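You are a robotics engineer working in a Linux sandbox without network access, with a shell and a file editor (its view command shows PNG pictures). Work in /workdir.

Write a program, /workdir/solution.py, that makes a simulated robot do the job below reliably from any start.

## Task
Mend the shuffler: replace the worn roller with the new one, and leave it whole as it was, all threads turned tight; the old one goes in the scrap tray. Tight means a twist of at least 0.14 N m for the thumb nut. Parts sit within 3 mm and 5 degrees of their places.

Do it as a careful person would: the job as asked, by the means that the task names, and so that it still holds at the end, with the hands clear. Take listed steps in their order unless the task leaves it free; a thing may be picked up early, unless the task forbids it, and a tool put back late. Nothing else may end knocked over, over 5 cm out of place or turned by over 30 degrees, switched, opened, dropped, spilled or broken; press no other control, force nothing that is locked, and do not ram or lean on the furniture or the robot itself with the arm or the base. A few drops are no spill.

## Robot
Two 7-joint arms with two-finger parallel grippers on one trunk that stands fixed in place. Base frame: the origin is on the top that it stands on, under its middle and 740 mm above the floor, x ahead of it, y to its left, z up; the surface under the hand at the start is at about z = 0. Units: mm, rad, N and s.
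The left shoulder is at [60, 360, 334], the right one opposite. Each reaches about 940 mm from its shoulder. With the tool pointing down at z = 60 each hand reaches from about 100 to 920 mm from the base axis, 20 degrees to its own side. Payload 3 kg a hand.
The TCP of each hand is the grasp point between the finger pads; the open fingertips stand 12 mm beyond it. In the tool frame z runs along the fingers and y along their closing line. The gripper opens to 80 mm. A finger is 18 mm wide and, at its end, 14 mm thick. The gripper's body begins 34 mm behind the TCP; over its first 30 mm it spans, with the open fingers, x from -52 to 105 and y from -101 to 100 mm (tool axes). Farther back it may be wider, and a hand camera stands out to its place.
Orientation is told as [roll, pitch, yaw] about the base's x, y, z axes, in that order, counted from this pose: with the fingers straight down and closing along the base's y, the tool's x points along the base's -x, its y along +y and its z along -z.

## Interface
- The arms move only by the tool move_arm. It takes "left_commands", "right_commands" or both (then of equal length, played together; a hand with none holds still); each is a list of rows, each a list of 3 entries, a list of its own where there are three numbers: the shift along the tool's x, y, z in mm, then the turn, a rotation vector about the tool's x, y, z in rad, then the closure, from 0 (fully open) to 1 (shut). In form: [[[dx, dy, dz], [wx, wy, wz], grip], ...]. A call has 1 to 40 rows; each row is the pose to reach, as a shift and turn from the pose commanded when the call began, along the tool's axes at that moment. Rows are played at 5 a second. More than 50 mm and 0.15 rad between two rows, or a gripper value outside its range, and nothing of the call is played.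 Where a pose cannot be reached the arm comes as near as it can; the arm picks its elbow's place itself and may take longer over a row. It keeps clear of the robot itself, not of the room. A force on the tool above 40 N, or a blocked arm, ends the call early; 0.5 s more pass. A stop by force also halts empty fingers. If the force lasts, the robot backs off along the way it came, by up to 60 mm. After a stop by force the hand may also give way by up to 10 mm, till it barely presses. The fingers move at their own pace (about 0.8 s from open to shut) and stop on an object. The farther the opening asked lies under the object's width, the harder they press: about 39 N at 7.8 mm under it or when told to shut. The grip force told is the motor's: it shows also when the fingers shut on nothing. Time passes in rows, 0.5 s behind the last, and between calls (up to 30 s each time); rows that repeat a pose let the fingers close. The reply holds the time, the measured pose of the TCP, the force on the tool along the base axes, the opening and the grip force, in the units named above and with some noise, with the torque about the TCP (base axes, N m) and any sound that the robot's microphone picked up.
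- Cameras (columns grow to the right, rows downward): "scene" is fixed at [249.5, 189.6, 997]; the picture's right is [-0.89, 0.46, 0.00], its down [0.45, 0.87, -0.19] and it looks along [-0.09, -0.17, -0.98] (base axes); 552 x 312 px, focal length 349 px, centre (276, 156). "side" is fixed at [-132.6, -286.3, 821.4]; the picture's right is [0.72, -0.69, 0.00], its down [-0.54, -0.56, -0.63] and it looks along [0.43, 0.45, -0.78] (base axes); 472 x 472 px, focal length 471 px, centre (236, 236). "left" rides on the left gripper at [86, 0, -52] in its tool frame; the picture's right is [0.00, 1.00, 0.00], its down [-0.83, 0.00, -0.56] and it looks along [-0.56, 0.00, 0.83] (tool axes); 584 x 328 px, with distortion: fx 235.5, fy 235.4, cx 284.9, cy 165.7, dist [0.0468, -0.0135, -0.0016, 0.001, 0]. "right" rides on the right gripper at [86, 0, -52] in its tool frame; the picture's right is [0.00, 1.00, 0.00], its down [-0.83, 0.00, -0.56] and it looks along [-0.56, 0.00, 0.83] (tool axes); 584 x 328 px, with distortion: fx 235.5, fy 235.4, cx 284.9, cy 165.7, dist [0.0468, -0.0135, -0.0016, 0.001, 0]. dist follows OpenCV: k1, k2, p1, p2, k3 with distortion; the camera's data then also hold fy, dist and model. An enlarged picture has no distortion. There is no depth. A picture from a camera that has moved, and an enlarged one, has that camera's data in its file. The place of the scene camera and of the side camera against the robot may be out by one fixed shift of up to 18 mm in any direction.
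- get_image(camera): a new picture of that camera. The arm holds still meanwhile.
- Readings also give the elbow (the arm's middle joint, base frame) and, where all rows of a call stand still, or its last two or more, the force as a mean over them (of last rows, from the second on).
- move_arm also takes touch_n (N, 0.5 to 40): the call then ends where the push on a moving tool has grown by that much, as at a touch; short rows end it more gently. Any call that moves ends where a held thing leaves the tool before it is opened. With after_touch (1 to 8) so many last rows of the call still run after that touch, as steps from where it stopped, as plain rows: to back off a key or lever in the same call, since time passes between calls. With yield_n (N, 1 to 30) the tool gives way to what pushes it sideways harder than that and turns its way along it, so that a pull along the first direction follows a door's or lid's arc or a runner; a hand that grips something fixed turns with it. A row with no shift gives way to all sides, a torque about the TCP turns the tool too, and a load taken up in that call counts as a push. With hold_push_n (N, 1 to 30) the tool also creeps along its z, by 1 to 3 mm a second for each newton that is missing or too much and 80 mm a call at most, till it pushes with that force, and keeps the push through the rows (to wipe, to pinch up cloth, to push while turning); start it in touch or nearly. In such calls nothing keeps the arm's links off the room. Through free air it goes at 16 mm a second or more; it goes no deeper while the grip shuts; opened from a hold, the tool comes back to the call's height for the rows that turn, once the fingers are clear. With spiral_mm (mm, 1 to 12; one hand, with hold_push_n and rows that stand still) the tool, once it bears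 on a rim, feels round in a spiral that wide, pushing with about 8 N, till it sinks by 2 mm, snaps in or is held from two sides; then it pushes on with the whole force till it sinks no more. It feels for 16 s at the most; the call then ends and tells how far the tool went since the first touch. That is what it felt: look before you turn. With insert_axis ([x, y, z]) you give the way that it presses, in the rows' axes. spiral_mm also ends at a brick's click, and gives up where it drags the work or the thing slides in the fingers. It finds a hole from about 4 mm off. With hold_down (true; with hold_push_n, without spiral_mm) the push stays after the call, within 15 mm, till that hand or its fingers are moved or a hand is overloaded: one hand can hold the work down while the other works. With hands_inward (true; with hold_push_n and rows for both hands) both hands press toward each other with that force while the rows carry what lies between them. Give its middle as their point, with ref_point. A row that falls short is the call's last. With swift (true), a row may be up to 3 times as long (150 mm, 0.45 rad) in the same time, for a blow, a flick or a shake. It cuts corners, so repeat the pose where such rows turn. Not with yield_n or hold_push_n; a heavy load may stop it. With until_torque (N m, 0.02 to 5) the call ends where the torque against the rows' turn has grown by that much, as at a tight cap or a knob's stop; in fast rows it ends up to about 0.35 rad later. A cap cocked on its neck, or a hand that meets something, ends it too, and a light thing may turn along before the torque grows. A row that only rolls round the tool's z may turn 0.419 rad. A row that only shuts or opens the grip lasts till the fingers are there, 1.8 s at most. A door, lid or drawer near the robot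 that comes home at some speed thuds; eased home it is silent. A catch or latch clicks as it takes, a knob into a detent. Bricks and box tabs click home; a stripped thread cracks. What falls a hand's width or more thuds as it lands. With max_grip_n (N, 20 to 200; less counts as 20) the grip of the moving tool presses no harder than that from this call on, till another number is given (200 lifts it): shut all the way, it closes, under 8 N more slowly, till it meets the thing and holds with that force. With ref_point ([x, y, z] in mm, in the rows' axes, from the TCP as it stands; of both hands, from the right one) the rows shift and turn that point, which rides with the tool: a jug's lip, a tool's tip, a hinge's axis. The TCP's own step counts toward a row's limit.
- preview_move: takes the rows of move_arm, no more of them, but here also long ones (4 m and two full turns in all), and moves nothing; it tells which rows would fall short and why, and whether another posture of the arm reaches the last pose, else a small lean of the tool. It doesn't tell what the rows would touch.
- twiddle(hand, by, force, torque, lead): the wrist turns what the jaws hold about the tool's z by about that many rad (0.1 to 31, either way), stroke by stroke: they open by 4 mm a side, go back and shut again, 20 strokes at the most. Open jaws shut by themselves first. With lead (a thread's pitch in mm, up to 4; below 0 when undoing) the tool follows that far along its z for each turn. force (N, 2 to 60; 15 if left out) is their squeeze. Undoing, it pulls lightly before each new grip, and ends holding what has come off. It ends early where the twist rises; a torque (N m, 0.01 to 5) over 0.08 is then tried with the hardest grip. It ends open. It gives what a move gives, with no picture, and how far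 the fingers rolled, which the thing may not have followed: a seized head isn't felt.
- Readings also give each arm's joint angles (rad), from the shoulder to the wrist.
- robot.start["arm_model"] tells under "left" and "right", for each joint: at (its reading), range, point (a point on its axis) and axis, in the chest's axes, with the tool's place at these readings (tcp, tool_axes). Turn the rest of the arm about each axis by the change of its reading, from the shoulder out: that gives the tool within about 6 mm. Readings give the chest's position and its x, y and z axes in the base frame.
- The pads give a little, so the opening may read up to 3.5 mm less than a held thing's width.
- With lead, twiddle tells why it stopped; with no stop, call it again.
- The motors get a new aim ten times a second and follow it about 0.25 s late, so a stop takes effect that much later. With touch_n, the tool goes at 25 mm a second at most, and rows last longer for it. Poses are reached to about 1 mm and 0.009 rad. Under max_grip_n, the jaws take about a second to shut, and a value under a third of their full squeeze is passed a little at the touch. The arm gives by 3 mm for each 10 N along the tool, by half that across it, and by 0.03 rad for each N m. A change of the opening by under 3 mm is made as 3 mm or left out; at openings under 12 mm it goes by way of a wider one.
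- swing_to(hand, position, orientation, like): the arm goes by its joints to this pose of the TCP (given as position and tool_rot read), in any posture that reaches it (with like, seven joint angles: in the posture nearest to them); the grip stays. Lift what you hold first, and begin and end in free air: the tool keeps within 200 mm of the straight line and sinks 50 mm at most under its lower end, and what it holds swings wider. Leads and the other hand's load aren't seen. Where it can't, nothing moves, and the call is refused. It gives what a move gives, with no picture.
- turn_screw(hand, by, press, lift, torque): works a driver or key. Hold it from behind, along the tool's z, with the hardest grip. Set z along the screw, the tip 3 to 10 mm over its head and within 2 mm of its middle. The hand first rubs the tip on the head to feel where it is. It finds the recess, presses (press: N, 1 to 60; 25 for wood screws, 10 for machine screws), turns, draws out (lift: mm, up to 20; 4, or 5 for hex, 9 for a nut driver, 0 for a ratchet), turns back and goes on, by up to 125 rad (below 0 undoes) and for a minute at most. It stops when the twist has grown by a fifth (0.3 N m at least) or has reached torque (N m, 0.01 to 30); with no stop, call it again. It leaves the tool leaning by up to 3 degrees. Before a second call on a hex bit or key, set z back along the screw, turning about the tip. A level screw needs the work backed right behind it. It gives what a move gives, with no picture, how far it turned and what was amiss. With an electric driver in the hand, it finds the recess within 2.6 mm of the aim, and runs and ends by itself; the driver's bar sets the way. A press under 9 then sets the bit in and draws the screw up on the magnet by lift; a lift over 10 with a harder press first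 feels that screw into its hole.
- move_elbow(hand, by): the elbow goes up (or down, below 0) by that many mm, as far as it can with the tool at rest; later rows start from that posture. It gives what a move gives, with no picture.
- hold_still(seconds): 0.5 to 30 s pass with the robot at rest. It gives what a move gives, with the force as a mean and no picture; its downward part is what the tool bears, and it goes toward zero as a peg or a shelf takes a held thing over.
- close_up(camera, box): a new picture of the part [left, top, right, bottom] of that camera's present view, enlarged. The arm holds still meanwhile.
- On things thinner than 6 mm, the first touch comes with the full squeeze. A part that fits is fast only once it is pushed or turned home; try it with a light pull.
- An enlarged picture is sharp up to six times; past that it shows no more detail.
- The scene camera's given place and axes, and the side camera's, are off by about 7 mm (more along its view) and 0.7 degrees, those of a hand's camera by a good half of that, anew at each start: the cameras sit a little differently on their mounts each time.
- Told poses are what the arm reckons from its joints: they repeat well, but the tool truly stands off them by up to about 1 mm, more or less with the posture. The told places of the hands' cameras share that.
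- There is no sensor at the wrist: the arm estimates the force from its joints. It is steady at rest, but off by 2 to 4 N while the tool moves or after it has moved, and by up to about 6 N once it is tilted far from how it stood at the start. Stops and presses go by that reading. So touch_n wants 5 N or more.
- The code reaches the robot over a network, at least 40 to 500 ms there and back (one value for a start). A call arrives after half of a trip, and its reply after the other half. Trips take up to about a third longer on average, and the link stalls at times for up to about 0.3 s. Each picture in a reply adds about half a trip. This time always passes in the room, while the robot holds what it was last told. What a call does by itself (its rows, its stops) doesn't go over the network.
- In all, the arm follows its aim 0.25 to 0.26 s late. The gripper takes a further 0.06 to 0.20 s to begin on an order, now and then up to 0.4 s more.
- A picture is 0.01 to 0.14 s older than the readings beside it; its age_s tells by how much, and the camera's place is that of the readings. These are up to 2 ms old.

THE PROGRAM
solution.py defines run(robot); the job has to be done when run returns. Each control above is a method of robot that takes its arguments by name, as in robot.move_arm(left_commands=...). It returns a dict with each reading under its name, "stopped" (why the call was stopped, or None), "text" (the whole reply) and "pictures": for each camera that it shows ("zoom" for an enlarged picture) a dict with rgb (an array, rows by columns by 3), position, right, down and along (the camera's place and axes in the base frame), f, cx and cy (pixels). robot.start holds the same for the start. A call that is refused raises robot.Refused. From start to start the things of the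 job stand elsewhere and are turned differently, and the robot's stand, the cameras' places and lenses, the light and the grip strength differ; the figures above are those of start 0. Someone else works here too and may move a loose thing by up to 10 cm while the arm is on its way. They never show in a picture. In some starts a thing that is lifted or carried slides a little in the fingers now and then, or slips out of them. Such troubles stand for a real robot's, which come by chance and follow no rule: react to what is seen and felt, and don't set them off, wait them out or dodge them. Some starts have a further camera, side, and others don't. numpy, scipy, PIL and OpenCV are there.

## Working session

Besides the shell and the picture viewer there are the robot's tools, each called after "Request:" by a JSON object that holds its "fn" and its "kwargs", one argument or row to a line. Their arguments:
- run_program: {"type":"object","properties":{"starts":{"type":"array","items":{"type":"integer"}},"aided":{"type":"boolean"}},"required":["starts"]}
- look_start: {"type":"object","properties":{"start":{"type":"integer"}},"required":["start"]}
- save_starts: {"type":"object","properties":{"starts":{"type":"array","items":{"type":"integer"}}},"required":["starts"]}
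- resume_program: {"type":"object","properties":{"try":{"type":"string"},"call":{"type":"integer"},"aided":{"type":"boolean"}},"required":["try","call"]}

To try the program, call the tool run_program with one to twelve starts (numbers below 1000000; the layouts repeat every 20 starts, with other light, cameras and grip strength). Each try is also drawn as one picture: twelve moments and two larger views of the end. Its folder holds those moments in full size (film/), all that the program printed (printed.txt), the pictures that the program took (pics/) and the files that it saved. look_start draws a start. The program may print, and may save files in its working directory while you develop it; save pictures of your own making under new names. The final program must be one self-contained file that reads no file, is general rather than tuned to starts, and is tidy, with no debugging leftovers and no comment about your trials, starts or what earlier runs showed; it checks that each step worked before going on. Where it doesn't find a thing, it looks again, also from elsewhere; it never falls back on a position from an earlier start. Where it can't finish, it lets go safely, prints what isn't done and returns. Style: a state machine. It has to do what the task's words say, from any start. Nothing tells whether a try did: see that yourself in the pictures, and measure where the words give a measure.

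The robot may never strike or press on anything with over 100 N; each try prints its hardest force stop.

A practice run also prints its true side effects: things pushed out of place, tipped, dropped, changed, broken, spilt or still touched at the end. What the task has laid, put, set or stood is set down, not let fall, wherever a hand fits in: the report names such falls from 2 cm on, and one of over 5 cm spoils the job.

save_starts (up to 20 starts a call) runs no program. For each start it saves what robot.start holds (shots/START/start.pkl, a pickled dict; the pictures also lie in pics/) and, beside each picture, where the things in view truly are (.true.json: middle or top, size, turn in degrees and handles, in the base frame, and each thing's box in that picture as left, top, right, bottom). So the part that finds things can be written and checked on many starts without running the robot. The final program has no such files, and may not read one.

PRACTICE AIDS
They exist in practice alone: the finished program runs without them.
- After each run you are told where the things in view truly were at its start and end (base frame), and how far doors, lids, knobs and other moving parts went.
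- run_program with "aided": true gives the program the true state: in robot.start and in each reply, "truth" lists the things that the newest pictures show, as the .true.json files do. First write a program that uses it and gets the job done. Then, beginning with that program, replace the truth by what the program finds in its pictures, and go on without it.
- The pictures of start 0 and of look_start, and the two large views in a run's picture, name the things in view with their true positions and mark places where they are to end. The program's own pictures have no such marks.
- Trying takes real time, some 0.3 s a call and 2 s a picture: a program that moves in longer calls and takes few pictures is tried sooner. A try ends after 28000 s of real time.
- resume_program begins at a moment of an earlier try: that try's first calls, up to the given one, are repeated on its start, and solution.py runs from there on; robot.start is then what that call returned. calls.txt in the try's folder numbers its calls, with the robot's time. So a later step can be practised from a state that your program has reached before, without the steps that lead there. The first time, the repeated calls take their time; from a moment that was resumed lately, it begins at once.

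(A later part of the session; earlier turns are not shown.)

```bash
cd /workdir; cat src/d_world.py
```

```text
# ---------------------------------------------------------------- what is known of the things

class Thing:
    """A part. Its pose is told in the frame of its carrier: another thing, the arm, or the table (None).
    The key is the colour by which it is found. Its levels are the heights at which it can stand, and its
    level is None while it lies in some other way. A round part has an axis."""

    def __init__(self, name, solids, key=None, levels=(0.0,), axis=None, carrier=None, local=None):
        self.name, self.key, self.axis = name, key, axis
        self.levels, self.level = levels, levels[0]
        self.carrier, self.local = carrier, local
        self.shape(solids)

    def shape(self, solids):
        self.solids = solids
        step = max(3.0, np.ptp(edge_points(solids, 10), axis=0).max() / 30)
        top, colours = top_view(solids, step)
        self.cloud = np.vstack([edge_points(solids, step), top[colours != "table"]])

    @property
    def known(self):
        return self.local is not None and getattr(self.carrier, "known", True)

    @property
    def place(self):
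        return self.local if self.carrier is None else self.carrier.place @ self.local

    def put(self, place, carrier=None):
        self.carrier = carrier
        self.local = place if carrier is None else inverse(carrier.place) @ place

    def lie(self, place):
        """Note that it lies loose. Near a pose in which it can stand, it is taken to stand."""
        if self.axis is not None:
            place = levelled(place, self.axis)
        level = min(self.levels, key=lambda z: abs(z - place[2, 3]))
        self.level = level if abs(level - place[2, 3]) < 2.5 and place[2, 2] > np.cos(0.15) else None
        self.put(place if self.level is None else upright(*place[:2, 3], level, yaw_of(place)))

    def steady(self, spread):
        """The spread without the turn about its axis, which no picture shows."""
        return spread if self.axis is None else spread * np.r_[1, 1, 1, 1.001 - self.axis]


# ---------------------------------------------------------------- moving clear of the things

HUB = np.array([340.0, 20.0])
CEILING = 450.0


class Mover:
    """The right arm among the things that it knows of."""

    def __init__(self, robot):
        self.robot, self.arm = robot, Arm(robot, "right")
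        self.things, self.portable = [], []
        self.lost, self.held_width = None, 0.0
        outline = edge_points(STAND, 12)
        foot = outline[(outline[:, 2] == 0) & (outline[:, 1] > 200)]
        self.fixtures = np.vstack([outline] + [foot + z * Z for z in range(12, 400, 12)])

    @property
    def held(self):
        return next((thing for thing in self.things if thing.carrier is self.arm), None)

    def family(self, thing):
        return [thing] + [other for other in self.things if other.carrier is thing]

    def detach(self, thing):
        """What was told in the thing's frame stays where it is."""
        for other in self.family(thing)[1:]:
            other.put(other.place)

    def around(self, without=()):
        return [thing for thing in self.things if thing.known and thing not in without and thing is not self.held]

    def parts(self, without=()):
        return [(thing.solids, thing.place) for thing in self.around(without)]

    def obstacles(self, without=()):
        return np.vstack([self.fixtures] + [apply(thing.place, thing.cloud) for thing in self.around(without)])

    def clearance(self, obstacles, margin, width=None):
        """A test of stances: the fingers keep this margin from the obstacles and the table, the hand 4 mm more.
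        The load counts with the fingers, unless these are to be taken at another width."""
        tips = fingers(self.arm.width if width is None else width)
        if self.held and width is None:
            tips += placed(self.held.solids, self.held.local)
        groups = [(solids, edge_points(solids, 12), need) for solids, need in ((tips, margin), (HAND, margin + 4))]

        def clear(stance):
            tool = tool_at(stance)
            if any((points @ tool[2, :3]).min() + tool[2, 3] < need for _, points, need in groups):
                return False
            near = apply(inverse(tool), obstacles[length(obstacles - stance[:3]) < 300])
            for solids, points, need in groups:
                inside = np.all((near > points.min(axis=0) - 20) & (near < points.max(axis=0) + 20), axis=1)
                if gap(solids, near[inside]) < need:
                    return False
            return True
        return clear

    def skim(self, corners, clear):
        """The way through the corners, lifted over what stands in it; None where that is too high."""
        way = np.array(corners[:1] + between(corners, 20, 0.15))
        for stance in way:
            while not clear(stance):
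                stance[2] += 15
                if stance[2] > CEILING:
                    return None
        way[:, 2] = maximum_filter1d(way[:, 2], 3)
        return way

    def route(self, goal, onward=()):
        """A clear way to the goal from which the arm also reaches the onward stances. A load is carried low.
        Where the straight way fails, the hand does its turning nearer to the middle of the table."""
        start, obstacles = self.arm.stance, self.obstacles()
        roomy, narrow = (self.clearance(obstacles, margin) for margin in (10, 2))
        height = (min if self.held else max)(start[2], goal[2])
        for rise, swerve in ((0, 0), (0, 110), (60, 170), (150, 230)):
            up, over = raised(start, height + rise - start[2]), raised(goal, height + rise - goal[2])
            for stance in (up, over):
                stance[:2] += unit(HUB - stance[:2]) * min(swerve, length(HUB - stance[:2]))
            way = self.skim([start, up, over, goal] if swerve else [up, over], roomy)
            if way is None:
                continue
            way[0, 2], way[-1, 2] = max(way[0, 2], start[2]), max(way[-1, 2], goal[2])
            bends = np.r_[True, length(np.diff(way, 2, axis=0)) > 1e-6, True]
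            path = [*way[bends], goal]
            if all(map(narrow, between(path[-2:], 15, 1))) and self.arm.reaches(path + list(onward)):
                return path
        return None

    def go(self, stances, **options):
        stopped = self.arm.move(stances, **options)
        self.check_load()
        if stopped:
            raise Retry(f"the arm stopped on its way: {stopped}")

    def visit(self, options, tries=40):
        """Go to the first of the options that can be reached. Each is a list of stances, of which only the
        first is gone to, and a tag that the caller gets back."""
        self.arm.raise_elbow()
        self.check_load()
        for stances, tag in itertools.islice(options, tries):
            path = self.route(stances[0], stances[1:])
            if path:
                self.go(path)
                return tag
        raise NoWay("there is no clear way there")

    def check_load(self):
        thing = self.held
        if thing and (self.arm.width < self.held_width - 4 or "left the tool" in (self.arm.reply["stopped"] or "")):
            self.lose(thing)
            raise Retry(f"the {thing.name} slipped out of the fingers")

    def lose(self, thing):
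        """Note that the thing has to be sought; till then it is taken to lie right under its last place."""
        self.detach(thing)
        place = thing.place
        drop = cast(self.parts([thing]), place[:3, 3] + CEILING * Z, -Z[None])[0][0]
        floor = max(place[2, 3] + CEILING - drop, 0)
        thing.lie(upright(*place[:2, 3], floor + thing.levels[-1], yaw_of(place)))
        self.lost = thing


# ---------------------------------------------------------------- looking

CAMERA_TILT = 0.598
LOOKOUTS = np.array([(335, -60, 400, 0, 0.4, 1.3), (335, 180, 400, 0, 0.4, 1.3), (300, 280, 310, 0, 0, 1.7),
                     (240, 60, 380, 0, 0.2, 2.4), (500, 0, 400, 0, 0.2, 0.6), (440, -280, 400, 0, 0.4, 0.2)])
# Heights of what a fallen part may lie on, and turns that it may have taken.
LEDGES = (0, 17, 36, 55, 70, 83)
TUMBLES = [tilt * np.array([np.cos(heading), np.sin(heading), 0])
           for tilt, count in ((0, 1), (0.45, 4), (1.4, 8), (np.pi, 1), (2.2, 6))
           for heading in np.arange(count) * 2 * np.pi / count]


class Looker(Mover):
    """The arm with its camera: finds and measures the things."""

    def __init__(self, robot):
        super().__init__(robot)
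        self.gains, self.mount = np.ones(3), np.eye(4)
        self.lens = Picture(robot.start["pictures"]["right"], self.gains)
        self.told_camera = inverse(self.arm.place) @ self.lens.told

    def camera_at(self, tool):
        """The hand camera's geometry with the tool at this pose."""
        self.lens.camera = tool @ self.told_camera @ self.mount
        return self.lens

    def hand_parts(self, tool, without=()):
        parts = [(fingers(self.arm.width), tool)]
        if self.held and self.held not in without:
            parts.append((self.held.solids, tool @ self.held.local))
        return parts

    def model(self, thing):
        """The thing's solids together with those of what it carries."""
        return thing.solids + [solid for other in self.family(thing)[1:] for solid in placed(other.solids, other.local)]

    def focus(self, thing):
        """Points on the thing that a picture of it should show."""
        cloud = thing.cloud[np.abs(thing.cloud[:, 0]) < 67]
        cloud = cloud[cloud[:, 2] > cloud[:, 2].max() - 40]
        return apply(thing.place, cloud[::len(cloud) // 60 + 1])

    def snap(self, points=None, margin=12.0):
        """A picture of the hand camera, enlarged on these points if any are given."""
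        self.arm.settle()
        self.check_load()
        lens = self.camera_at(self.arm.place)
        low, high = np.zeros(2), lens.size
        if points is not None:
            pixels, depth = lens.project(points)
            border = margin * lens.f / max(depth.min(), 50)
            low = np.clip(pixels.min(axis=0) - border, 0, lens.size - 60)
            high = np.clip(pixels.max(axis=0) + border, low + 60, lens.size)
        reply = self.robot.close_up(camera="right", box=[int(v) for v in (*low, *high)])
        return Picture(reply["pictures"]["zoom"], self.gains, self.mount)

    def lookouts(self, stances=LOOKOUTS):
        """Wide pictures from those of the stances that can be reached."""
        for stance in stances:
            path = self.route(stance)
            if path:
                self.go(path)
                yield self.snap()

    def fixed_views(self):
        """Pictures of the cameras that stand in the room."""
        for name, raw in self.robot.start["pictures"].items():
            if name not in ("left", "right"):
                raw = self.robot.close_up(camera=name, box=[0, 0, *raw["rgb"].shape[1::-1]])["pictures"]["zoom"]
                yield Picture(raw, white_balance(Picture(raw, 1.0)))

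    def viewpoints(self, thing, taken, slant):
        """Stances from which the camera sees the thing, best first: near the present yaw, far from the yaws
        taken, and looking at this slant from the vertical."""
        points, clear, options = self.focus(thing), self.clearance(self.obstacles(), 10), []
        distance, yaw = 135 + 0.5 * np.ptp(points, axis=0)[:2].max(), self.arm.stance[5]
        for turn, pitch, ahead, aside, further in itertools.product(
                np.arange(-8, 8) * np.pi / 8, (0, 0.35, -0.25, 0.65), (0.3, 0.05), (0, 0.5, -0.5), (1, 1.4)):
            crowding = sum(max(0, 1.5 - abs(wrap(yaw + turn - other))) for other in taken)
            cost = (0.4 * abs(turn) + 2 * crowding + 0.5 * abs(pitch) + abs(aside) + 2 * further
                    + 2 * abs(CAMERA_TILT - ahead - pitch - slant))
            options.append((cost, yaw + turn, pitch, ahead, aside, further))
        for _, turn, pitch, ahead, aside, further in sorted(options):
            tool = tool_at(np.array([0, 0, 0, 0, pitch, turn]))
            sight = unit(np.array([-np.sin(CAMERA_TILT - ahead), aside, np.cos(CAMERA_TILT - ahead)]))
            tool[:3, 3] = points.mean(axis=0) - apply(tool, self.told_camera[:3, 3] + further * distance * sight)
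            stance = self.arm.stance_for(tool)
            if stance is None or not clear(stance):
                continue
            lens = self.camera_at(tool)
            screens = self.parts(self.family(thing)) + self.hand_parts(tool) + [(STAND, np.eye(4))]
            free = cast(screens, lens.eye, points - lens.eye)[0] > 0.9
            if np.mean(lens.shows(lens.project(points)[0], 8)) > 0.95 and np.mean(free) > 0.75:
                yield [stance], None

    def view(self, thing, taken, margin=12.0, slant=0.3):
        """A picture of the thing from a side that is not yet among those taken."""
        self.visit(self.viewpoints(thing, taken, slant))
        taken.append(self.arm.stance[5])
        return self.snap(self.focus(thing), margin)

    def fit_thing(self, thing, pictures, guess, spread, reaches, mount=None):
        others = self.parts(self.family(thing)) + self.hand_parts(self.arm.place)
        return fit(pictures, self.model(thing), guess, thing.steady(spread), others, reaches, mount)

    def spot(self, thing, pictures, duds=()):
        """Search pictures, each by itself, for a thing on the table. Tells whether it was found."""
        solids, others = self.model(thing), self.parts(self.family(thing)) + list(duds)
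        key = "red" if any(solid.colour == "red" for solid in solids) else thing.key
        found, score = best(search([picture], solids, key, others, thing.level or thing.levels[-1])
                            for picture in pictures)
        if score > 0.45:
            thing.lie(found)
        return score > 0.45

    def find(self, thing, duds=()):
        """Look all over the table for the thing, until a picture shows it."""
        for picture in itertools.chain(self.lookouts(), self.fixed_views()):
            if self.spot(thing, [picture], duds):
                return
        raise Retry(f"the {thing.name} is not to be seen")

    def locate(self, thing):
        """Find a small part that has fallen or been moved, however it lies and whatever it lies on."""
        duds = []
        for _ in range(6):
            taken = []
            pictures = [self.view(thing, taken, 80, 0.6) for _ in range(3)]
            alike = duds + [(other.solids, other.place) for other in self.around([thing])
                            if other.key in (thing.key, "cream")]
            found, score = best(search(pictures, thing.solids, thing.key, alike, thing.levels[-1] + ledge)
                                for ledge in LEDGES)
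            if score > 0.25 and length((found - thing.place)[:2, 3]) > 40:
                thing.put(found)
                self.lose(thing)
                continue
            if score > 0.25:
                place, share = best(self.tumbled(thing, pictures, found), enough=0.85)
                if share > 0.55:
                    return thing.lie(place)
                duds.append((thing.solids, found))
            self.find(thing, duds)
        raise Retry(f"the {thing.name} is not to be seen")

    def tumbled(self, thing, pictures, rough):
        """Fits that start from the rough pose turned over in many ways. One that floats or is sunk counts less."""
        middle = pose(thing.cloud.mean(axis=0))
        beneath = [solid for solids, T in self.parts([thing]) for solid in placed(solids, T)]
        for turn in TUMBLES:
            guess = rough @ middle @ pose(turn=turn) @ inverse(middle)
            found, share, _ = self.fit_thing(thing, pictures, guess, 4 * LOOSE, (10, 7, 5, 3, 2, 1, 1))
            points = apply(found, thing.cloud)
            support = min(points[:, 2].min(), gap(beneath, points))
            yield found, share - max(abs(support) - 4.5 - np.ptp(thing.levels), 0) / 10

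    def confirm(self, thing, picture, earlier=()):
        """Whether the picture shows the thing where it was; if so its pose is refined."""
        standing, points = thing.level is not None, self.focus(thing)

        def refit(pictures, guess, reaches):
            if standing:
                guess = upright(*guess[:2, 3], thing.level, yaw_of(guess))
            return self.fit_thing(thing, pictures, guess, FLAT if standing else LOOSE, reaches)[:2]

        found, share = best((refit([picture], thing.place, reaches) for reaches in WIDENING), enough=0.85)
        moved = length(apply(found @ inverse(thing.place), points) - points).max()
        if share < 0.5 or moved > (3 if earlier and standing else 6 if earlier else 20):
            return False
        if earlier:
            found = refit([*earlier, picture], found, WIDENING[0])[0]
        thing.put(upright(*found[:3, 3], yaw_of(found)) if standing else found)
        return True

    def measure(self, thing, views=2):
        """Measure a loose thing from several sides; seek it where it has moved. Gives the pictures."""
        for attempt in range(4):
            pictures, taken = [], []
            while len(pictures) < views:
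                picture = self.view(thing, taken)
                if not self.confirm(thing, picture, pictures):
                    break
                pictures.append(picture)
            else:
                return pictures
            if attempt < 2 and thing.level is not None and self.spot(thing, [self.snap()]):
                continue
            if thing in self.portable:
                self.lose(thing)
                raise Retry(f"the {thing.name} does not lie as it did")
            self.find(thing)
        raise Retry(f"the {thing.name} could not be measured")
```

```bash
cd /workdir; cat src/e_hands.py
```

```text
# ---------------------------------------------------------------- taking, laying and seating parts

HOVER = 35.0
LOOSENED = 13.0
IN_HAND = np.array([4, 0.2, 4, 0.003, 0.2, 0.003])


class Grip:
    """A way to hold a part: the tool's pose in the part's frame, and the widths round the part and on it.
    The hand may come with a turn that is no part of the hold, such as one round a roller's own axis."""

    def __init__(self, tool, opening, width, turn=np.eye(4)):
        self.tool, self.opening, self.width, self.turn = tool, opening, width, turn

    def on(self, place):
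        return place @ self.turn @ self.tool


class Handler(Looker):
    """The arm with its fingers: takes parts, lays them down and seats them."""

    def approach(self, tool, clear, hover=HOVER):
        """The hover and the goal for this tool pose, if the way between them is clear."""
        goal = self.arm.stance_for(tool)
        if goal is None or not clear(goal):
            return None
        above = raised(goal, hover) if self.held else backed(goal, hover)
        return [above, goal] if all(map(clear, between([goal, above], 12, 1))) else None

    def aim(self, tool):
        return stance_of(tool, self.arm.stance[5])

    def feel(self, goal, force=5.0, step=3.0):
        """Go slowly toward the goal until something is in the way; a stop that doesn't repeat is passed.
        Tells how far the goal is off."""
        for _ in range(4):
            before = self.arm.stance
            stopped = self.arm.move([goal], step=step, rest=0, touch_n=force)
            self.check_load()
            after = self.arm.stance
            if not stopped or length((after - before)[:3]) < 1 or length((after - goal)[:3]) < 5:
                break
        return length((after - goal)[:3])

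    def withdraw(self):
        self.go([backed(self.arm.stance, HOVER + 10)])

    def release(self):
        self.arm.open_to(self.held_width + LOOSENED)
        self.withdraw()

    # ------------------------------------------------------------ taking

    def reach_round(self, thing, grips):
        """Bring the open fingers round the thing with the first of the grips that can be had."""
        base = thing.carrier or thing
        pictures = self.measure(base)
        obstacles = self.obstacles([thing])
        clears = {opening: self.clearance(obstacles, 1, opening) for opening in {grip.opening for grip in grips}}
        self.arm.open_to(grips[0].opening)
        options = ((self.approach(grip.on(thing.place), clears[grip.opening]), grip) for grip in grips)
        grip = self.visit(option for option in options if option[0])
        if abs(self.arm.width - grip.opening) > 3:
            self.arm.open_to(grip.opening)
        if not self.confirm(base, self.snap(self.focus(base)), pictures):
            raise Retry(f"the {base.name} is not where it was")
        goal = self.aim(grip.on(thing.place))
        self.go([backed(goal, 20)], rest=0)
        if self.feel(goal, force=7.0, step=5.0) > 3.5:
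            self.withdraw()
            raise Retry(f"the fingers met something at the {thing.name}")
        return grip

    def shut_on(self, thing, grip):
        """Shut the fingers, which centre and square the thing between them."""
        self.arm.open_to(0)
        if abs(self.arm.width - grip.width) > 3:
            self.arm.open_to(grip.opening)
            self.withdraw()
            raise Retry(f"the fingers did not get the {thing.name}")
        self.held_width = self.arm.width

    def take(self, thing, grips):
        grip = self.reach_round(thing, grips)
        self.shut_on(thing, grip)
        error = twist_of(inverse(self.arm.place) @ grip.on(thing.place))
        self.detach(thing)
        before = thing.carrier, thing.local
        thing.carrier, thing.local = self.arm, pose(error[:3] * (1, 0, 1), error[3:] * Y) @ inverse(grip.tool)
        gripped = self.arm.stance
        if self.feel(raised(gripped, 22), force=12.0, step=4.0) > 8:
            self.feel(gripped)
            thing.carrier, thing.local = before
            self.release()
            raise Retry(f"the {thing.name} sticks")
        self.go([raised(self.arm.stance, 20)])

    def check_hold(self):
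        """Measure how the held thing sits in the fingers, where it may have slid."""
        thing = self.held
        picture, tool = self.snap(apply(thing.place, thing.cloud)), self.arm.place
        solids, others = placed(thing.solids, thing.local), self.parts() + self.hand_parts(tool, [thing])
        found, share = best((fit([picture], solids, tool, IN_HAND, others, reaches)[:2]
                             for reaches in ((4, 2, 1, 1), (10, 7, 4, 2, 1, 1))), enough=0.8)
        if share > 0.45:
            thing.put(found @ thing.local, self.arm)

    # ------------------------------------------------------------ setting down

    def carry(self, places, hover, base=None, pictures=()):
        """Bring the held thing over the first of these places, on the base or the table, that can be had.
        Gives that place and the stance in which the thing is there."""
        def tool(place):
            return (base.place @ place if base else place) @ inverse(thing.local)

        thing = self.held
        self.check_hold()
        clear = self.clearance(self.obstacles(), 1, min(self.held_width + LOOSENED, OPENING))
        options = ((self.approach(tool(place), clear, hover), place) for place in places)
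        place = self.visit(option for option in options if option[0])
        if base and not self.confirm(base, self.snap(), pictures):
            raise Retry(f"the {base.name} is not where it was")
        self.check_hold()
        return place, self.aim(tool(place))

    def free_spots(self, thing):
        """Some points of the table with room for the thing and the hand, the handiest first."""
        obstacles = self.obstacles()
        room = length(thing.cloud[:, :2]).max() + 35 + 0.35 * obstacles[:, 2]
        spots = np.array([(x, y) for x in range(240, 620, 20) for y in range(-420, 140, 20)], float)
        span = length(spots - self.arm.shoulder[:2])
        chosen = []
        for spot in spots[np.argsort(length(spots - HUB) + 2.5 * np.maximum(400 - span, 0))]:
            if np.all(length(obstacles[:, :2] - spot) > room) and all(length(spot - other) > 50 for other in chosen):
                chosen.append(spot)
        return chosen[:6]

    def layings(self, spots, floor, tilts, yaw=0.0):
        """Poses of the held thing over the spots with its lowest point on the floor. It is tilted, about the
        line on which the fingers close, no more than it has to be, and turned as little as may be."""
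        thing = self.held
        turns = sorted(np.arange(-6, 6) * np.pi / 6, key=abs)
        for tilt, spot, turn in itertools.product(tilts, spots, turns):
            place = upright(*spot, 0, yaw_of(thing.place) - yaw + turn) @ pose(turn=tilt * thing.local[1, :3])
            place[2, 3] = floor - apply(place, thing.cloud)[:, 2].min()
            yield place

    def lay(self, places, base=None, pictures=()):
        """Set the held thing down at one of the places, and see that it lies there."""
        thing = self.held
        _, goal = self.carry(places, 45, base, pictures)
        self.go([raised(goal, 18)], rest=0)
        if self.feel(raised(goal, -6)) > 13:
            bump = Thing("something", placed(thing.solids, np.eye(4), "plain"), local=thing.place @ pose(-10 * Z))
            self.things.append(bump)
            self.go([raised(self.arm.stance, 35)])
            raise Retry(f"something is in the way of the {thing.name}")
        place = thing.place
        if place[2, 2] > 0.8:
            place = upright(*place[:2, 3], thing.levels[-1] + (TRAY_FLOOR if base else 0), yaw_of(place))
        thing.lie(place)
        self.release()
        self.measure(thing, 1)

    def lay_aside(self):
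        """Lay the held thing on the table as upright as the hold allows; a nut may have to go on its side."""
        tilts = (0, 0.1, 0.2, 0.3) + ((0.38, 1.25, 1.55, 1.85, 2.1) if self.held.key == "brass" else ())
        self.lay(self.layings(self.free_spots(self.held), 0.0, both_ways(tilts)))

    def seat(self, base, pictures, seats, entry):
        """Lower the held thing into the first of these seats on the base that can be had; it enters a seat
        this far above it. Where the hold suits none of them, the thing is laid aside to be taken anew."""
        thing = self.held
        try:
            _, goal = self.carry(seats, entry + 25, base, pictures)
        except NoWay:
            self.lay_aside()
            raise Retry(f"the {thing.name} has to be taken another way")
        for height in (entry + 14, entry + 4):
            self.go([raised(goal, height)], rest=0)
        self.feel(raised(goal, -6), step=2.0)
        if self.arm.stance[2] - goal[2] > 2.5:
            down = self.arm.place[:3, :3].T @ -Z
            self.arm.play(self.arm.rows([self.arm.stance]), hold_push_n=8, spiral_mm=3, insert_axis=down.tolist())
            self.check_load()
        if not -4.5 < self.arm.stance[2] - goal[2] < 2.5:
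            self.go([raised(goal, entry + 25)])
            raise Retry(f"the {thing.name} does not go into its seat")


def both_ways(angles):
    return [sign * angle for angle in angles for sign in ((1, -1) if angle else (1,))]
```

```bash
cd /workdir; cat src/f_job.py; cat dev.py
```

```text
# ---------------------------------------------------------------- the job

def from_above(x, y, z, yaw, pitch=0.0, back=0.0):
    """The tool at a point of a part, drawn back along its own axis."""
    return tool_at(np.array([x, y, z, 0, pitch, yaw])) @ pose(-back * Z)


def roller_grips():
    """Holds on a roller, each with its awkwardness. Where room is short the hand leans and pitches, keeps to
    one end, takes the axle by its ends, or comes askew, which turns the roller a little as the fingers shut."""
    for pitch, lean, skew, along, yaw in itertools.product(
            (0, 0.2, -0.2, -0.35, 0.45, 0.6, 0.72), both_ways((0, 0.12, 0.22, 0.31)), both_ways((0, 0.18, 0.33)),
            both_ways((0, 8)), QUARTERS):
        tool = from_above(0, along, 0, yaw, pitch, 5 if max(abs(pitch), abs(lean)) < 0.3 else 7)
        opening = 42 if skew else 34 if abs(lean) > 0.3 else 38
        yield (np.abs([pitch, lean, skew, along]) @ (2, 1, 5, 0.03),
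               Grip(tool, opening, 21, pose(turn=skew * Z) @ pose(turn=lean * Y)))
    for lean, yaw in itertools.product(both_ways((0, 0.3, 0.55)), (0, np.pi)):
        yield 1.1 + abs(lean), Grip(from_above(0, 0, 0, yaw, 0, 5), OPENING, 2 * AXLE_HALF, pose(turn=lean * Y))


QUARTERS = (np.pi / 2, -np.pi / 2)
ROLLER_GRIPS = [grip for _, grip in sorted(roller_grips(), key=lambda entry: entry[0])]
FEEDER_GRIPS = [Grip(from_above(WALL_X, 0, WALL_TOP - 10, yaw, pitch, 2), 36, 12)
                for pitch in (0, 0.25, -0.25, 0.5, 0.7) for yaw in QUARTERS]
NUT_GRIPS = [Grip(from_above(0, 0, NUT_HEIGHT, yaw), 38, 21) for yaw in np.arange(12) * np.pi / 6]
# Holds for a nut that has toppled or can't be reached from straight above, in the order of how nearly
# upright they let it be set down.
SLANTED_NUT_GRIPS = [Grip(from_above(0, 0, NUT_HEAD, yaw, pitch, 7), 38, 21)
                     for pitch in (0.3, -0.3, 0.55, 0.8, -0.5, 1.0, -0.65, 1.15, -0.78, 1.25, -0.87, 1.5, -1.1,
                                   1.8, -1.4, -1.9, 2.1, -2.35, 2.4, 2.7, -2.7, 3.1)
                     for yaw in QUARTERS + (0, np.pi)]

FEEDER_SEAT = pose(SEAT_Z * Z)
NUT_SEATS = [pose((0, side * STUD_Y, SEAT_Z + PLATE)) for side in SIDES]
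IN_SEAT = np.array([3, 3, 5, 0.03, 0.03, 0.03])
THREAD_LENGTH, LEAD_IN, PITCH = 6.5, 5.0, 1.0
TIGHT = 0.22
PARKING = [(420, 560, 0.5), (250, 720, 1.1), (60, 770, 1.57), (-140, 710, 2.1)]
ATTEMPTS = 12


class State(enum.Enum):
    """The steps, each with what it has to get done. RECOVER breaks in whenever a part is lost."""
    PARK = "moving the left arm out of the way"
    SURVEY = "finding the things"
    CALIBRATE = "measuring the shuffler"
    UNSCREW = "taking off the thumb nuts"
    OPEN = "taking off the card feeder"
    SCRAP = "putting the worn roller in the scrap tray"
    FIT_ROLLER = "fitting the new roller"
    CLOSE = "putting the card feeder back"
    SCREW = "screwing the thumb nuts tight"
    INSPECT = "checking the work"
    RECOVER = "seeking a lost part"
    DONE = "nothing"


class Job(Handler):

    def __init__(self, robot):
        super().__init__(robot)
        studs = [solid for side in SIDES for solid in placed(STUD, pose((0, side * STUD_Y, STUD_TOP)))]
        self.shuffler = Thing("shuffler", SHUFFLER + studs, "green")
        self.feeder = Thing("card feeder", FEEDER, "red", carrier=self.shuffler, local=FEEDER_SEAT)
        self.nuts = [Thing("thumb nut", SEATED_NUT, "brass", axis=Z, carrier=self.shuffler, local=seat)
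                     for seat in NUT_SEATS]
        self.worn, self.sound = (
            Thing(name, ANY_ROLLER, key, (ROLLER_RADIUS,), Y, self.shuffler, pose((x, 0, SLOT_Z)))
            for name, key, x in (("worn roller", "drab", SLOT_X), ("sound roller", "orange", -SLOT_X)))
        self.new = Thing("new roller", ROLLER, "orange", (REST_Z, ROLLER_RADIUS), Y)
        self.rest = Thing("roller rest", REST, carrier=self.new, local=pose(-REST_Z * Z))
        self.tray = Thing("scrap tray", TRAY, "blue")
        self.leaflet = Thing("leaflet", LEAFLET, "cream")
        self.portable = [self.feeder, *self.nuts, self.worn, self.new]
        self.things = [self.shuffler, *self.portable, self.sound, self.rest, self.tray, self.leaflet]
        self.slot = None
        self.seated = []

    def run(self):
        state, failures = State.PARK, collections.Counter()
        while state is not State.DONE:
            step = State.RECOVER if self.lost else state
            try:
                state = getattr(self, step.name.lower())() or state
            except (Retry, self.robot.Refused) as trouble:
                print(f"While {step.value}: {trouble}.")
                failures[step] += 1
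                if failures[step] >= ATTEMPTS:
                    return self.give_up(state)
        self.leave()
        print("The shuffler is mended.")

    def give_up(self, state):
        """Say what is left, and set down what is held: on a free spot, or else on whatever is under it."""
        steps = list(State)
        print("Not done:", "; ".join(step.value for step in steps[steps.index(state):-2]) + ".")
        with contextlib.suppress(Retry, self.robot.Refused):
            if self.held:
                self.lay_aside()
        with contextlib.suppress(Retry, self.robot.Refused):
            if self.held:
                self.feel(raised(self.arm.stance, -self.arm.stance[2]))
                self.held.lie(self.held.place)
                self.release()
        self.leave()

    def leave(self):
        """Take the hand up and away from the things."""
        with contextlib.suppress(Retry, self.robot.Refused):
            self.visit(([stance], None) for stance in LOOKOUTS)

    # ------------------------------------------------------------ the states; each gives the next, or None to stay

    def park(self):
        left = Arm(self.robot, "left")
        above = left.stance
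        above[2] = 400
        stopped = left.move([above] + [np.array([x, y, 400, 0, 0, yaw]) for x, y, yaw in PARKING])
        if stopped:
            raise Retry(stopped)
        self.go([raised(self.arm.stance, 400 - self.arm.stance[2])])
        return State.SURVEY

    def survey(self):
        self.visit(([stance], None) for stance in LOOKOUTS)
        self.gains = self.gains * white_balance(self.snap())
        pictures = [self.snap(), *self.lookouts(LOOKOUTS[1:2])]
        found, score = search(pictures, LEAFLET, "cream", yaws=np.radians(np.arange(-150, -29, 15)))
        if score > 0.3:
            self.leaflet.put(fit(pictures, LEAFLET, found, 3 * FLAT, (), (30, 20, 12, 8))[0])
        pictures += self.lookouts(LOOKOUTS[2:3])
        for thing in (self.shuffler, self.tray, self.new):
            if not self.spot(thing, pictures):
                self.find(thing)
        return State.CALIBRATE

    def calibrate(self):
        """Measure the shuffler from all round, and with it how the camera sits on the hand."""
        shuffler, pictures, taken = self.shuffler, [], []
        for _ in range(4):
            pictures.append(self.view(shuffler, taken))
            found, share, _ = self.fit_thing(shuffler, pictures[-1:], shuffler.place, FLAT * (1, 1, 10, 1, 1, 1),
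                                             (14, 9, 6, 4, 2, 1))
            if share < 0.45:
                self.find(shuffler)
                raise Retry("the shuffler is not where it was")
            shuffler.put(upright(*found[:2, 3], 0, yaw_of(found)))
        found, share, mount = self.fit_thing(shuffler, pictures, shuffler.place, FLAT, (12, 8, 5, 3, 2, 1, 1), self.mount)
        if share < 0.55:
            raise Retry("the views of the shuffler do not agree")
        self.mount = mount
        shuffler.put(found)
        return State.UNSCREW

    def unscrew(self):
        nut = self.held or min(self.nuts, key=lambda nut: (self.stands_aside(nut), nut.carrier is self.shuffler))
        if self.stands_aside(nut):
            return State.OPEN
        if nut.carrier is self.shuffler:
            self.turn_off(nut)
        elif not self.held:
            self.take(nut, self.nut_grips(nut))
        self.set_up(nut)

    def open(self):
        if self.stands_aside(self.feeder):
            return State.SCRAP
        if not self.held:
            self.take(self.feeder, self.feeder_grips())
        self.lay_aside()

    def scrap(self):
        if self.slot is None:
            self.tell_rollers()
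        pictures = self.measure(self.tray)
        if self.scrapped():
            return State.FIT_ROLLER
        if not self.held:
            self.take(self.worn, ROLLER_GRIPS)
        self.worn.shape(WORN_ROLLER)
        spots = [(0, 0), (18, 0), (-18, 0), (0, 7), (0, -7)]
        tilts = both_ways((0, 0.15, 0.3, 0.45, 0.6))
        self.lay(self.layings(spots, TRAY_FLOOR, tilts, yaw_of(self.tray.place)), self.tray, pictures)

    def fit_roller(self):
        if self.new.carrier is self.shuffler:
            self.check_seated(self.new)
            return State.CLOSE
        pictures = self.measure(self.shuffler)
        if not self.held:
            self.take(self.new, ROLLER_GRIPS)
        self.seat(self.shuffler, pictures, [self.slot, self.slot @ pose(turn=np.pi * Z)], 9.5)
        self.new.carrier, self.new.local = self.shuffler, self.slot
        self.release()

    def close(self):
        if self.feeder.carrier is self.shuffler:
            self.check_seated(self.feeder)
            return State.SCREW
        pictures = self.measure(self.shuffler)
        if not self.held:
            self.take(self.feeder, self.feeder_grips())
        self.seat(self.shuffler, pictures, [FEEDER_SEAT], STUD_TOP - SEAT_Z)
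        self.feeder.carrier, self.feeder.local = self.shuffler, FEEDER_SEAT
        self.release()

    def screw(self):
        nut, seat = next(((nut, seat) for nut, seat in zip(self.nuts, NUT_SEATS) if nut not in self.seated), (None, None))
        if nut is None:
            return State.INSPECT
        if nut.carrier is self.shuffler:
            self.reach_round(nut, self.nut_grips(nut))
        else:
            self.start_on_stud(nut, seat)
        tight = self.tighten()
        height = (inverse(seat) @ self.sighted(nut))[2, 3]
        nut.local = shifted(seat, np.clip(height, 0, THREAD_LENGTH) * Z)
        if not tight:
            raise Retry("a thumb nut is not tight yet")
        if height > 1.5:
            self.turn_off(nut)
            raise Retry("a thumb nut jammed before it was home")
        nut.local = seat
        self.seated.append(nut)

    def inspect(self):
        self.measure(self.tray)
        self.measure(self.worn, 1)
        return State.DONE if self.scrapped() else State.SCRAP

    def recover(self):
        thing = self.lost
        self.arm.open_to(40)
        self.go([raised(self.arm.stance, np.clip(160 - self.arm.stance[2], 0, 60))])
        self.locate(thing)
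        self.lost = None
        if thing is self.new and thing.level == REST_Z:
            self.rest.carrier, self.rest.local = thing, pose(-REST_Z * Z)

    # ------------------------------------------------------------ parts of the steps

    def stands_aside(self, thing):
        return thing.carrier is None and thing.level is not None

    def scrapped(self):
        """Whether the worn roller lies within the tray."""
        x, y, z = (inverse(self.tray.place) @ self.worn.place)[:3, 3]
        return self.worn.carrier is None and abs(x) < 54 and abs(y) < 39 and z < TRAY_FLOOR + ROLLER_RADIUS + 4

    def handiest(self, thing, grips):
        """The grips in the order of how little the wrist has to turn for them."""
        yaw = self.arm.bearing(thing.place[:3, 3]) + np.mean(YAW_RANGE)
        return sorted(grips, key=lambda grip: abs(wrap(yaw_of(grip.on(thing.place) @ TOOL_DOWN) - yaw)))

    def nut_grips(self, nut):
        return self.handiest(nut, NUT_GRIPS) + ([] if nut.carrier else SLANTED_NUT_GRIPS)

    def feeder_grips(self):
        """Those grips come first with which the hand fits at the feeder's seat too."""
        clear = self.clearance(self.obstacles([self.feeder]), 1, FEEDER_GRIPS[0].opening)
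        seat = self.shuffler.place @ FEEDER_SEAT
        return sorted(FEEDER_GRIPS, key=lambda grip: self.approach(grip.on(seat), clear) is None)

    def set_up(self, nut):
        self.lay_aside()
        if not self.stands_aside(nut):
            raise Retry("a thumb nut does not stand upright yet")

    def turn_off(self, nut):
        """Turn a nut off its stud, and hold it."""
        grip = self.reach_round(nut, self.nut_grips(nut))
        for _ in range(12):
            if self.arm.call("twiddle", hand="right", by=-31, force=20, lead=-PITCH) and self.arm.read("gripper_force") > 5:
                break
        else:
            self.withdraw()
            raise Retry("a thumb nut does not come off")
        self.arm.open_to(0)
        nut.shape(NUT)
        nut.carrier, nut.local, self.held_width = self.arm, inverse(grip.tool), max(self.arm.width, grip.width - 1)
        self.check_load()
        self.go([raised(self.arm.stance, 28)])

    def start_on_stud(self, nut, seat):
        """Put a nut on the tip of its stud, and leave the fingers square round it."""
        pictures = self.measure(self.shuffler)
        if not self.held:
            self.take(nut, self.nut_grips(nut))
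        if nut.local[2, 2] > -np.cos(0.35):
            self.set_up(nut)
            raise Retry("a thumb nut had to be set upright")
        tip = shifted(seat, THREAD_LENGTH * Z)
        self.seat(self.shuffler, pictures, [tip @ pose(turn=turn * Z) for turn in np.arange(12) * np.pi / 6], LEAD_IN)
        nut.shape(SEATED_NUT)
        nut.carrier, nut.local = self.shuffler, tip
        square = np.r_[apply(nut.place, NUT_HEIGHT * Z), 0, 0, self.arm.stance[5]]
        if length((self.arm.stance - square) * (1, 1, 0.6, 60, 60, 0)) > 2:
            self.arm.open_to(self.held_width + LOOSENED)
            self.go([square], step=5.0)

    def tighten(self):
        """Turn the nut between the fingers down, and let go of it. Tells whether its twist rose far enough."""
        for _ in range(12):
            stopped = self.arm.call("twiddle", hand="right", by=31, force=20, lead=PITCH, torque=TIGHT)
            if stopped:
                break
        self.arm.open_to(38)
        self.withdraw()
        return "torque asked for" in (stopped or "")

    def tell_rollers(self):
        """Of the two rollers in the shuffler, the sound one is orange."""
        picture, tints = self.measure(self.shuffler, 1)[0], []
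        for roller in (self.worn, self.sound):
            crest = apply(roller.place, [(0, y, ROLLER_RADIUS / 2) for y in range(-12, 13, 2)])
            tints.append(sample(picture.tint("orange"), picture.project(crest)[0][None]).mean())
        if abs(tints[0] - tints[1]) < 0.3:
            raise Retry("the rollers look alike")
        if tints[0] > tints[1]:
            self.worn.local, self.sound.local = self.sound.local, self.worn.local
        self.sound.shape(ROLLER)
        self.slot = self.worn.local

    def sighted(self, thing):
        """The pose, in the shuffler's frame, in which a part is seen that was just left on it."""
        pictures = self.measure(self.shuffler)
        found, share = best((self.fit_thing(thing, pictures, thing.place, IN_SEAT, reaches)[:2] for reaches in WIDENING),
                            enough=0.8)
        if share < 0.4:
            thing.shape(NUT if thing in self.nuts else thing.solids)
            self.lose(thing)
            raise Retry(f"the {thing.name} is not seen in its place")
        return inverse(self.shuffler.place) @ found

    def check_seated(self, thing):
        found = self.sighted(thing)
        if length(apply(found, thing.cloud) - apply(thing.local, thing.cloud)).max() > 3:
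            thing.lie(self.shuffler.place @ found)
            raise Retry(f"the {thing.name} does not sit in its place")


def run(robot):
    Job(robot).run()


# ================================================================ development only
import time as _time, pickle as _pickle, sys as _sys, traceback as _tb
np.set_printoptions(precision=2, suppress=True, linewidth=220)
_log = open('log.txt', 'w', buffering=1)
_state = dict(n=0, t=0, truth={})
def log(*a): print('%7.1f' % _state['t'], *a, file=_log)
def _show(T): return np.r_[T[:3, 3], np.degrees(Rotation.from_matrix(T[:3, :3]).as_euler('xyz'))].round(1)
class _Robot:
    def __init__(s, r): s._r = r; s.start = r.start; s.Refused = r.Refused; s.count = 0
    def __getattr__(s, name):
        f = getattr(s._r, name)
        def g(**kw):
            s.count += 1
            if name == 'move_arm' and _state.get('drop') is not None and 'right_commands' in kw:
                rows = kw['right_commands']; k = _state['drop']
                if k < len(rows):
                    _state['drop'] = None
                    rows = [[a, b, c if i < k else max(0, 1 - (_state['w'] + 9) / 80)] for i, (a, b, c) in enumerate(rows[:k + 3])]
                    f(right_commands=rows + rows[-1:]); o = f(right_commands=[[[0, 0, 0], [0, 0, 0], 1]] * 2)
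                    o['stopped'] = 'the held thing left the tool'; _state['t'] = o['t']
                    log('!! INJECTED DROP at', o['right_position'], 'row', k); return o
                _state['drop'] -= len(rows)
            o = f(**kw); _state['t'] = o.get('t', _state['t'])
            short = {k: (len(v) if k.endswith('commands') else v) for k, v in kw.items()}
            if name == 'preview_move':
                if 'fall short' in o['text']: log('   preview', o['text'][:170].replace('\n', ' '))
                return o
            if name == 'close_up':
                _state['raw'] = o['pictures']['zoom']
                if o.get('truth'):
                    now = ['%s %s %d/%s' % (t['name'], [int(v) for v in t.get('centre', t.get('top'))], t['yaw'], t.get('tilt')) for t in o['truth']]
                    fresh = [t for t in now if t not in _state['truth']]
                    for t in fresh: _state['truth'][t] = 1
                    if fresh: log('      truth', '; '.join(fresh))
                return o
            if name == 'twiddle' and not _state.get('tw'): _state['tw'] = log('keys', [k for k in o if not k.startswith(('left', 'right'))]) or 1
            extra = ' | '.join(o['text'].split('chest axes')[-1].split('\n')[1:])
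            if name != 'hold_still' or extra:
                log('   #%d' % s.count, name, short, '->', o['right_position'], o['right_tool_rot'], 'F', o['right_ft_force'], 'w', o['right_grip_width'], o['right_gripper_force'], 'el', [int(v) for v in o['right_elbow']], ('>> ' + extra[:400]) if extra else '', ('STOP ' + o['stopped'][:60]) if o['stopped'] else '')
            return o
        return g
def _overlay(pic, solids, T, others):
    sc = 1.5
    im = cv2.resize((np.clip(pic.rgb, 0, 1) ** .8 * 255).astype('u1')[..., ::-1], None, fx=sc, fy=sc, interpolation=cv2.INTER_CUBIC).copy()
    P, N, w = edge_marks(pic, solids, T, others, 1.0, 1.5)
    if len(P):
        m = (apply(inverse(pic.camera) @ T, P) * N).sum(1)
        for a, ww, mm in zip(pic.project(apply(T, P))[0], w, m):
            c = (255, 0, 255) if ww < .3 else (0, 255, 0) if abs(mm) < .3 else (0, 255, 255) if abs(mm) < .7 else (255, 128, 0)
            cv2.circle(im, tuple(int(x) for x in np.round(((a + .5) * sc - .5) * 8)), 8, c, -1, cv2.LINE_AA, 3)
    return im
_fit = fit
def fit(pictures, solids, guess, spread, others, reaches, mount=None):
    t0 = _time.process_time()
    T, share, m = _fit(pictures, solids, guess, spread, others, reaches, mount)
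    _state['n'] += 1; n = _state['n']
    fr = _sys._getframe(1); who = None
    while fr and (fr.f_code.co_name in ('fit_thing', 'refit', '<genexpr>', 'best')): fr = fr.f_back
    who = fr.f_locals.get('thing'); who = who.name if who else '?'
    if fr.f_code.co_name == 'tumbled':
        _state.setdefault('tum', []).append('%.2f' % share); _state['pics'] = pictures
        return T, share, m
    log(' fit%03d' % n, who, fr.f_code.co_name, 'pics', len(pictures), 'share %.2f' % share, _show(T), 'd', (twist_of(inverse(guess) @ T) * [1, 1, 1, 57.3, 57.3, 57.3]).round(2), '' if m is None else 'mount %s' % (twist_of(m) * [1, 1, 1, 57.3, 57.3, 57.3]), '%.1fs' % (_time.process_time() - t0))
    if len(pictures) == 1 or mount is not None:
        cv2.imwrite('fit%03d.jpg' % n, _overlay(pictures[-1], solids, T, others), [cv2.IMWRITE_JPEG_QUALITY, 85])
        if share < 0.55 or spread is IN_HAND:
            p = pictures[-1]
            _pickle.dump(dict(raw=p.raw, gains=p.gains, camera=p.camera, guess=guess, T=T, spread=spread, reaches=reaches,
                              solids=[(type(s).__name__, vars(s)) for s in solids],
                              others=[([(type(s).__name__, vars(s)) for s in so], U) for so, U in others]), open('fit%03d.pkl' % n, 'wb'))
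    return T, share, m
_init = Picture.__init__
def _pinit(self, raw, gains, mount=np.eye(4)):
    _init(self, raw, gains, mount); self.raw, self.gains = raw, gains
Picture.__init__ = _pinit
_search = search
def search(pictures, solids, key, *a, **k):
    t0 = _time.process_time()
    T, score = _search(pictures, solids, key, *a, **k)
    log(' search', key, '%.2f' % score, None if T is None else _show(T), '%.1fs' % (_time.process_time() - t0))
    return T, score
def _wrap(name):
    f = getattr(Job, name)
    def g(self, *a, **k):
        log('==', name.upper(), *[x.name for x in a if isinstance(x, Thing)])
        try:
            r = f(self, *a, **k)
        except Exception as e:
            log('!!', name, repr(e)); raise
        if isinstance(r, Grip): log('   grip', _show(r.tool @ TOOL_DOWN), r.opening, twist_of(r.turn)[3:])
        return r
    setattr(Job, name, g)
for _n in [s.name.lower() for s in State if s is not State.DONE] + ['reach_round', 'lay', 'seat', 'find', 'locate']: _wrap(_n)
_feel = Handler.feel
def _feel2(self, goal, *a, **k):
    log('   feel from err', (self.arm.stance - goal).round(3)); r = _feel(self, goal, *a, **k); log('   feel end err', (self.arm.stance - goal).round(3)); return r
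Handler.feel = _feel2
_locate = Job.locate
def _locate2(self, thing):
    _state['tum'] = []
    try: _locate(self, thing)
    finally:
        log('   located', thing.name, _show(thing.place), thing.level, 'centre', apply(thing.place, (thing.cloud.max(0) + thing.cloud.min(0)) / 2).round(1), 'tilt %d' % np.degrees(np.arccos(np.clip(thing.place[2, 2], -1, 1))), ' '.join(_state['tum']))
        for p in _state.pop('pics', []):
            _state['n'] += 1
            cv2.imwrite('fit%03d.jpg' % _state['n'], _overlay(p, thing.solids, thing.place, self.parts([thing])), [cv2.IMWRITE_JPEG_QUALITY, 85])
        log('   overlays up to', _state['n'])
Job.locate = _locate2
import os as _os, re as _re
_START = int((_re.findall(r'start(\d+)', _os.getcwd()) or [0])[0]); log('cwd', _os.getcwd())
_rng = np.random.default_rng(_START); _dropped = set()
_visit = Mover.visit
def _visit2(self, options, tries=40):
    who = _sys._getframe(1).f_code.co_name
    if 100000 <= _START < 200000 and self.held and who == 'carry':
        key = (id(self.held), _sys._getframe(2).f_code.co_name)
        if key not in _dropped:
            _dropped.add(key)
            if _rng.random() < 0.6:
                go = self.go
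                def go2(path, **k):
                    if _rng.random() < 0.35: path = [raised(p, _rng.uniform(20, 60)) for p in path[:-1]] + path[-1:]
                    n = len(between([self.arm.stance] + list(path), 45, .14))
                    _state['drop'], _state['w'] = int(_rng.integers(0, max(1, n - 1))), self.held_width
                    return go(path, **k)
                self.go = go2
                try: return _visit(self, options, tries)
                finally: del self.go; _state['drop'] = None
    return _visit(self, options, tries)
Mover.visit = _visit2
def run(robot):
    try:
        Job(_Robot(robot)).run()
    except Exception:
        log(_tb.format_exc()); print(_tb.format_exc()[-600:])
```

```bash
cd /workdir; cat lg.sh ctx.sh ims.py; ls runs | tail -8; ./ctx.sh 016_start4 '!! scrap' 30 2 1 260
```

```text
#!/bin/bash
# usage: lg.sh run from to  (times)
awk -v a=${2:-0} -v b=${3:-99999} '$1+0>=a && $1+0<=b' /workdir/runs/$1/log.txt | sed -e "s/{'right_commands': //; s/move_arm/mv/; s/'//g; s/stopped in row \([0-9]*\) (right hand): the force on the tool changed by as much as was asked; the commanded pose now lies on the rows line, as far along as the tool got/TOUCH/; s/STOP stopped in row.*//; s/right hand would fall short: //; s/no clear posture reaches.*//; s/  */ /g" | awk '/preview/{n++; if(n<=2)print; next} {if(n>2)print "   ("n" previews)"; n=0; print}' | cut -c1-${4:-210}
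#!/bin/bash
# usage: ctx.sh run pattern before after [nth]
/workdir/lg.sh $1 0 99999 ${6:-190} | grep -v "feel from" | grep -m ${5:-1} -B$3 -A$4 -E "$2" | tail -$(($3+$4+1))
import sys,cv2,numpy as np,glob
nc=int(sys.argv[1]); fs=[]; run=None
for a in sys.argv[2:]:
    if '_start' in a and '/' not in a: run=a
    elif a.isdigit(): fs.append((f'/workdir/runs/{run}/fit{int(a):03d}.jpg',run[-3:]+' '+a))
    else: fs.append((a,a[-18:]))
W=1500//nc; ims=[]
for f,l in fs:
    im=cv2.imread(f)
    if im is None: im=np.zeros((100,100,3),'u1')
    s=min(W/im.shape[1],W*.75/im.shape[0]); im=cv2.resize(im,None,fx=s,fy=s,interpolation=cv2.INTER_AREA); cv2.putText(im,l,(4,16),0,.55,(255,255,255),1,cv2.LINE_AA); ims.append(im)
H=max(i.shape[0] for i in ims); M=np.zeros((H*-(-len(ims)//nc),W*nc,3),'u1')
for k,i in enumerate(ims): M[k//nc*H:k//nc*H+i.shape[0],k%nc*W:k%nc*W+i.shape[1]]=i
cv2.imwrite('/workdir/v/a.png',M)
014_start6
014_start7
014_start8
015_start4
016_start1
016_start100000
016_start4
016_start7
 610.6 #153 mv 17} -> [302.4, -74.1, 126.9] [0.003, 0.351, 1.578] F [-0.7, -0.4, 0.7] w 25.1 0.1 el [104, -276, 647] 
 612.0 fit043 scrap tray confirm pics 1 share 0.86 [ 304.2 -100.2 2.4 0. 0. -90.2] d [ 0.67 0.07 2.38 0.01 0.04 -0.2 ] 0.0s
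 612.0 fit044 scrap tray confirm pics 2 share 0.82 [304. -99.9 1.7 -0. 0. -90.1] d [-0.38 -0.14 1.67 -0.03 0.02 0.12] 0.1s
 612.0 == REACH_ROUND worn roller
 616.1 #157 mv 11} -> [300.2, 207.9, 209.6] [-0.004, 0.0, 1.97] F [0.9, -0.7, -0.5] w 25.1 0.0 el [64, -163, 593] 
 617.5 fit045 shuffler confirm pics 1 share 0.98 [ 312.6 184.4 0. -0. 0. -112.5] d [-0.01 -0.14 0.02 -0.02 0. -0.01] 0.0s
 622.9 #161 mv 18} -> [290.3, 168.2, 209.9] [0.002, 0.004, -2.353] F [0.4, -0.2, -0.5] w 25.1 0.0 el [94, -208, 621] 
 624.2 fit046 shuffler confirm pics 1 share 0.96 [ 312.9 184.5 -0.2 0. -0. -112.4] d [-0.18 0.22 -0.18 0. -0.02 0.02] 0.1s
 624.2 fit047 shuffler confirm pics 2 share 0.97 [ 312.8 184.4 -0.2 -0. -0.1 -112.5] d [ 0.08 -0.09 -0.23 -0.02 -0.07 -0.01] 0.1s
 626.4 #164 mv 2} -> [290.3, 168.3, 209.9] [0.002, 0.004, -2.353] F [0.3, -0.3, -0.6] w 38.1 0.0 el [94, -208, 621] 
 631.6 #166 mv 20} -> [298.7, 164.4, 210.2] [0.009, 0.004, 1.278] F [0.8, -1.1, -0.2] w 38.1 0.1 el [63, -192, 614] 
 635.7 #167 mv 16} -> [303.9, 161.1, 108.2] [0.0, -0.002, -0.383] F [-0.2, -0.5, -0.6] w 38.1 0.1 el [21, -121, 552] 
 637.0 fit048 shuffler confirm pics 1 share 0.85 [ 312.9 184.5 -0.5 -0. 0. -112.4] d [-0.16 0.12 -0.49 -0.01 0.02 0.01] 0.1s
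 637.0 fit049 shuffler confirm pics 1 share 0.85 [ 312.9 184.5 -0.5 -0. 0. -112.4] d [-0.17 0.12 -0.49 -0.01 0.02 0.01] 0.1s
 637.0 fit050 shuffler confirm pics 1 share 0.85 [ 312.9 184.5 -0.5 -0. 0. -112.4] d [-0.16 0.12 -0.49 -0.01 0.02 0. ] 0.1s
 637.0 fit051 shuffler confirm pics 3 share 0.92 [ 312.7 184.5 -0.4 -0. 0. -112.4] d [ 0.08 -0.16 -0.35 -0.05 0.02 0.04] 0.1s
 639.0 #170 mv 1} -> [303.9, 162.4, 93.2] [0.0, -0.002, -0.391] F [0.8, -1.5, -0.1] w 38.1 0.1 el [21, -112, 545] 
 640.7 #171 mv 4, touch_n: 7.0} -> [303.5, 161.4, 73.2] [0.0, -0.002, -0.391] F [1.4, -1.3, -0.7] w 38.1 0.0 el [25, -105, 535] 
 640.7 feel end err [ 0.09 -0.48 -0.05 0. -0. 0. ]
 640.7 grip [-0. -0. 5. 0. -0. 90.] 38 [0. 0. 0.]
 642.4 #172 mv 2} -> [303.2, 161.5, 73.1] [0.0, -0.002, -0.391] F [1.5, -1.3, -0.7] w 20.5 46.5 el [25, -105, 535] 
 644.5 #173 mv 6, touch_n: 12.0} -> [302.9, 161.9, 95.6] [0.0, -0.002, -0.391] F [0.0, -0.9, -0.9] w 20.5 45.8 el [20, -113, 545] 
 644.5 feel end err [-0.3 0.4 0.5 0. 0. 0. ]
 645.7 #174 mv 2} -> [302.5, 161.4, 114.6] [0.0, 0.0, -0.391] F [1.4, -0.4, -0.2] w 20.5 46.1 el [19, -124, 555] 
 645.7 == LAY scrap tray
 647.0 truth worn roller [303, 161, 111] -112/13
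 647.0 fit052 worn roller check_hold pics 1 share 0.36 [303.1 161.4 114.7 180. -0.6 157.6] d [-0.5 0.16 -0.24 -0.01 0.69 0.03] 0.0s
 647.0 fit053 worn roller check_hold pics 1 share 0.50 [283.8 169.3 132.7 180. -24.5 157.6] d [ 20.4 0.15 -18.2 -0.01 24.66 0.02] 0.0s
 649.8 #177 move_elbow {hand: right, by: 300} -> [302.9, 161.2, 114.6] [0.0, -0.002, -0.391] F [0.6, 0.5, -1.9] w 20.5 45.8 el [135, -172, 591] 
 649.8 !! lay NoWay(there is no clear way there)
 649.8 !! scrap NoWay(there is no clear way there)
 649.8 == SCRAP
 653.2 #179 mv 10} -> [329.9, -99.9, 148.4] [0.003, 0.001, -0.002] F [1.4, -1.6, -1.7] w 20.5 45.8 el [92, -340, 658] 
```

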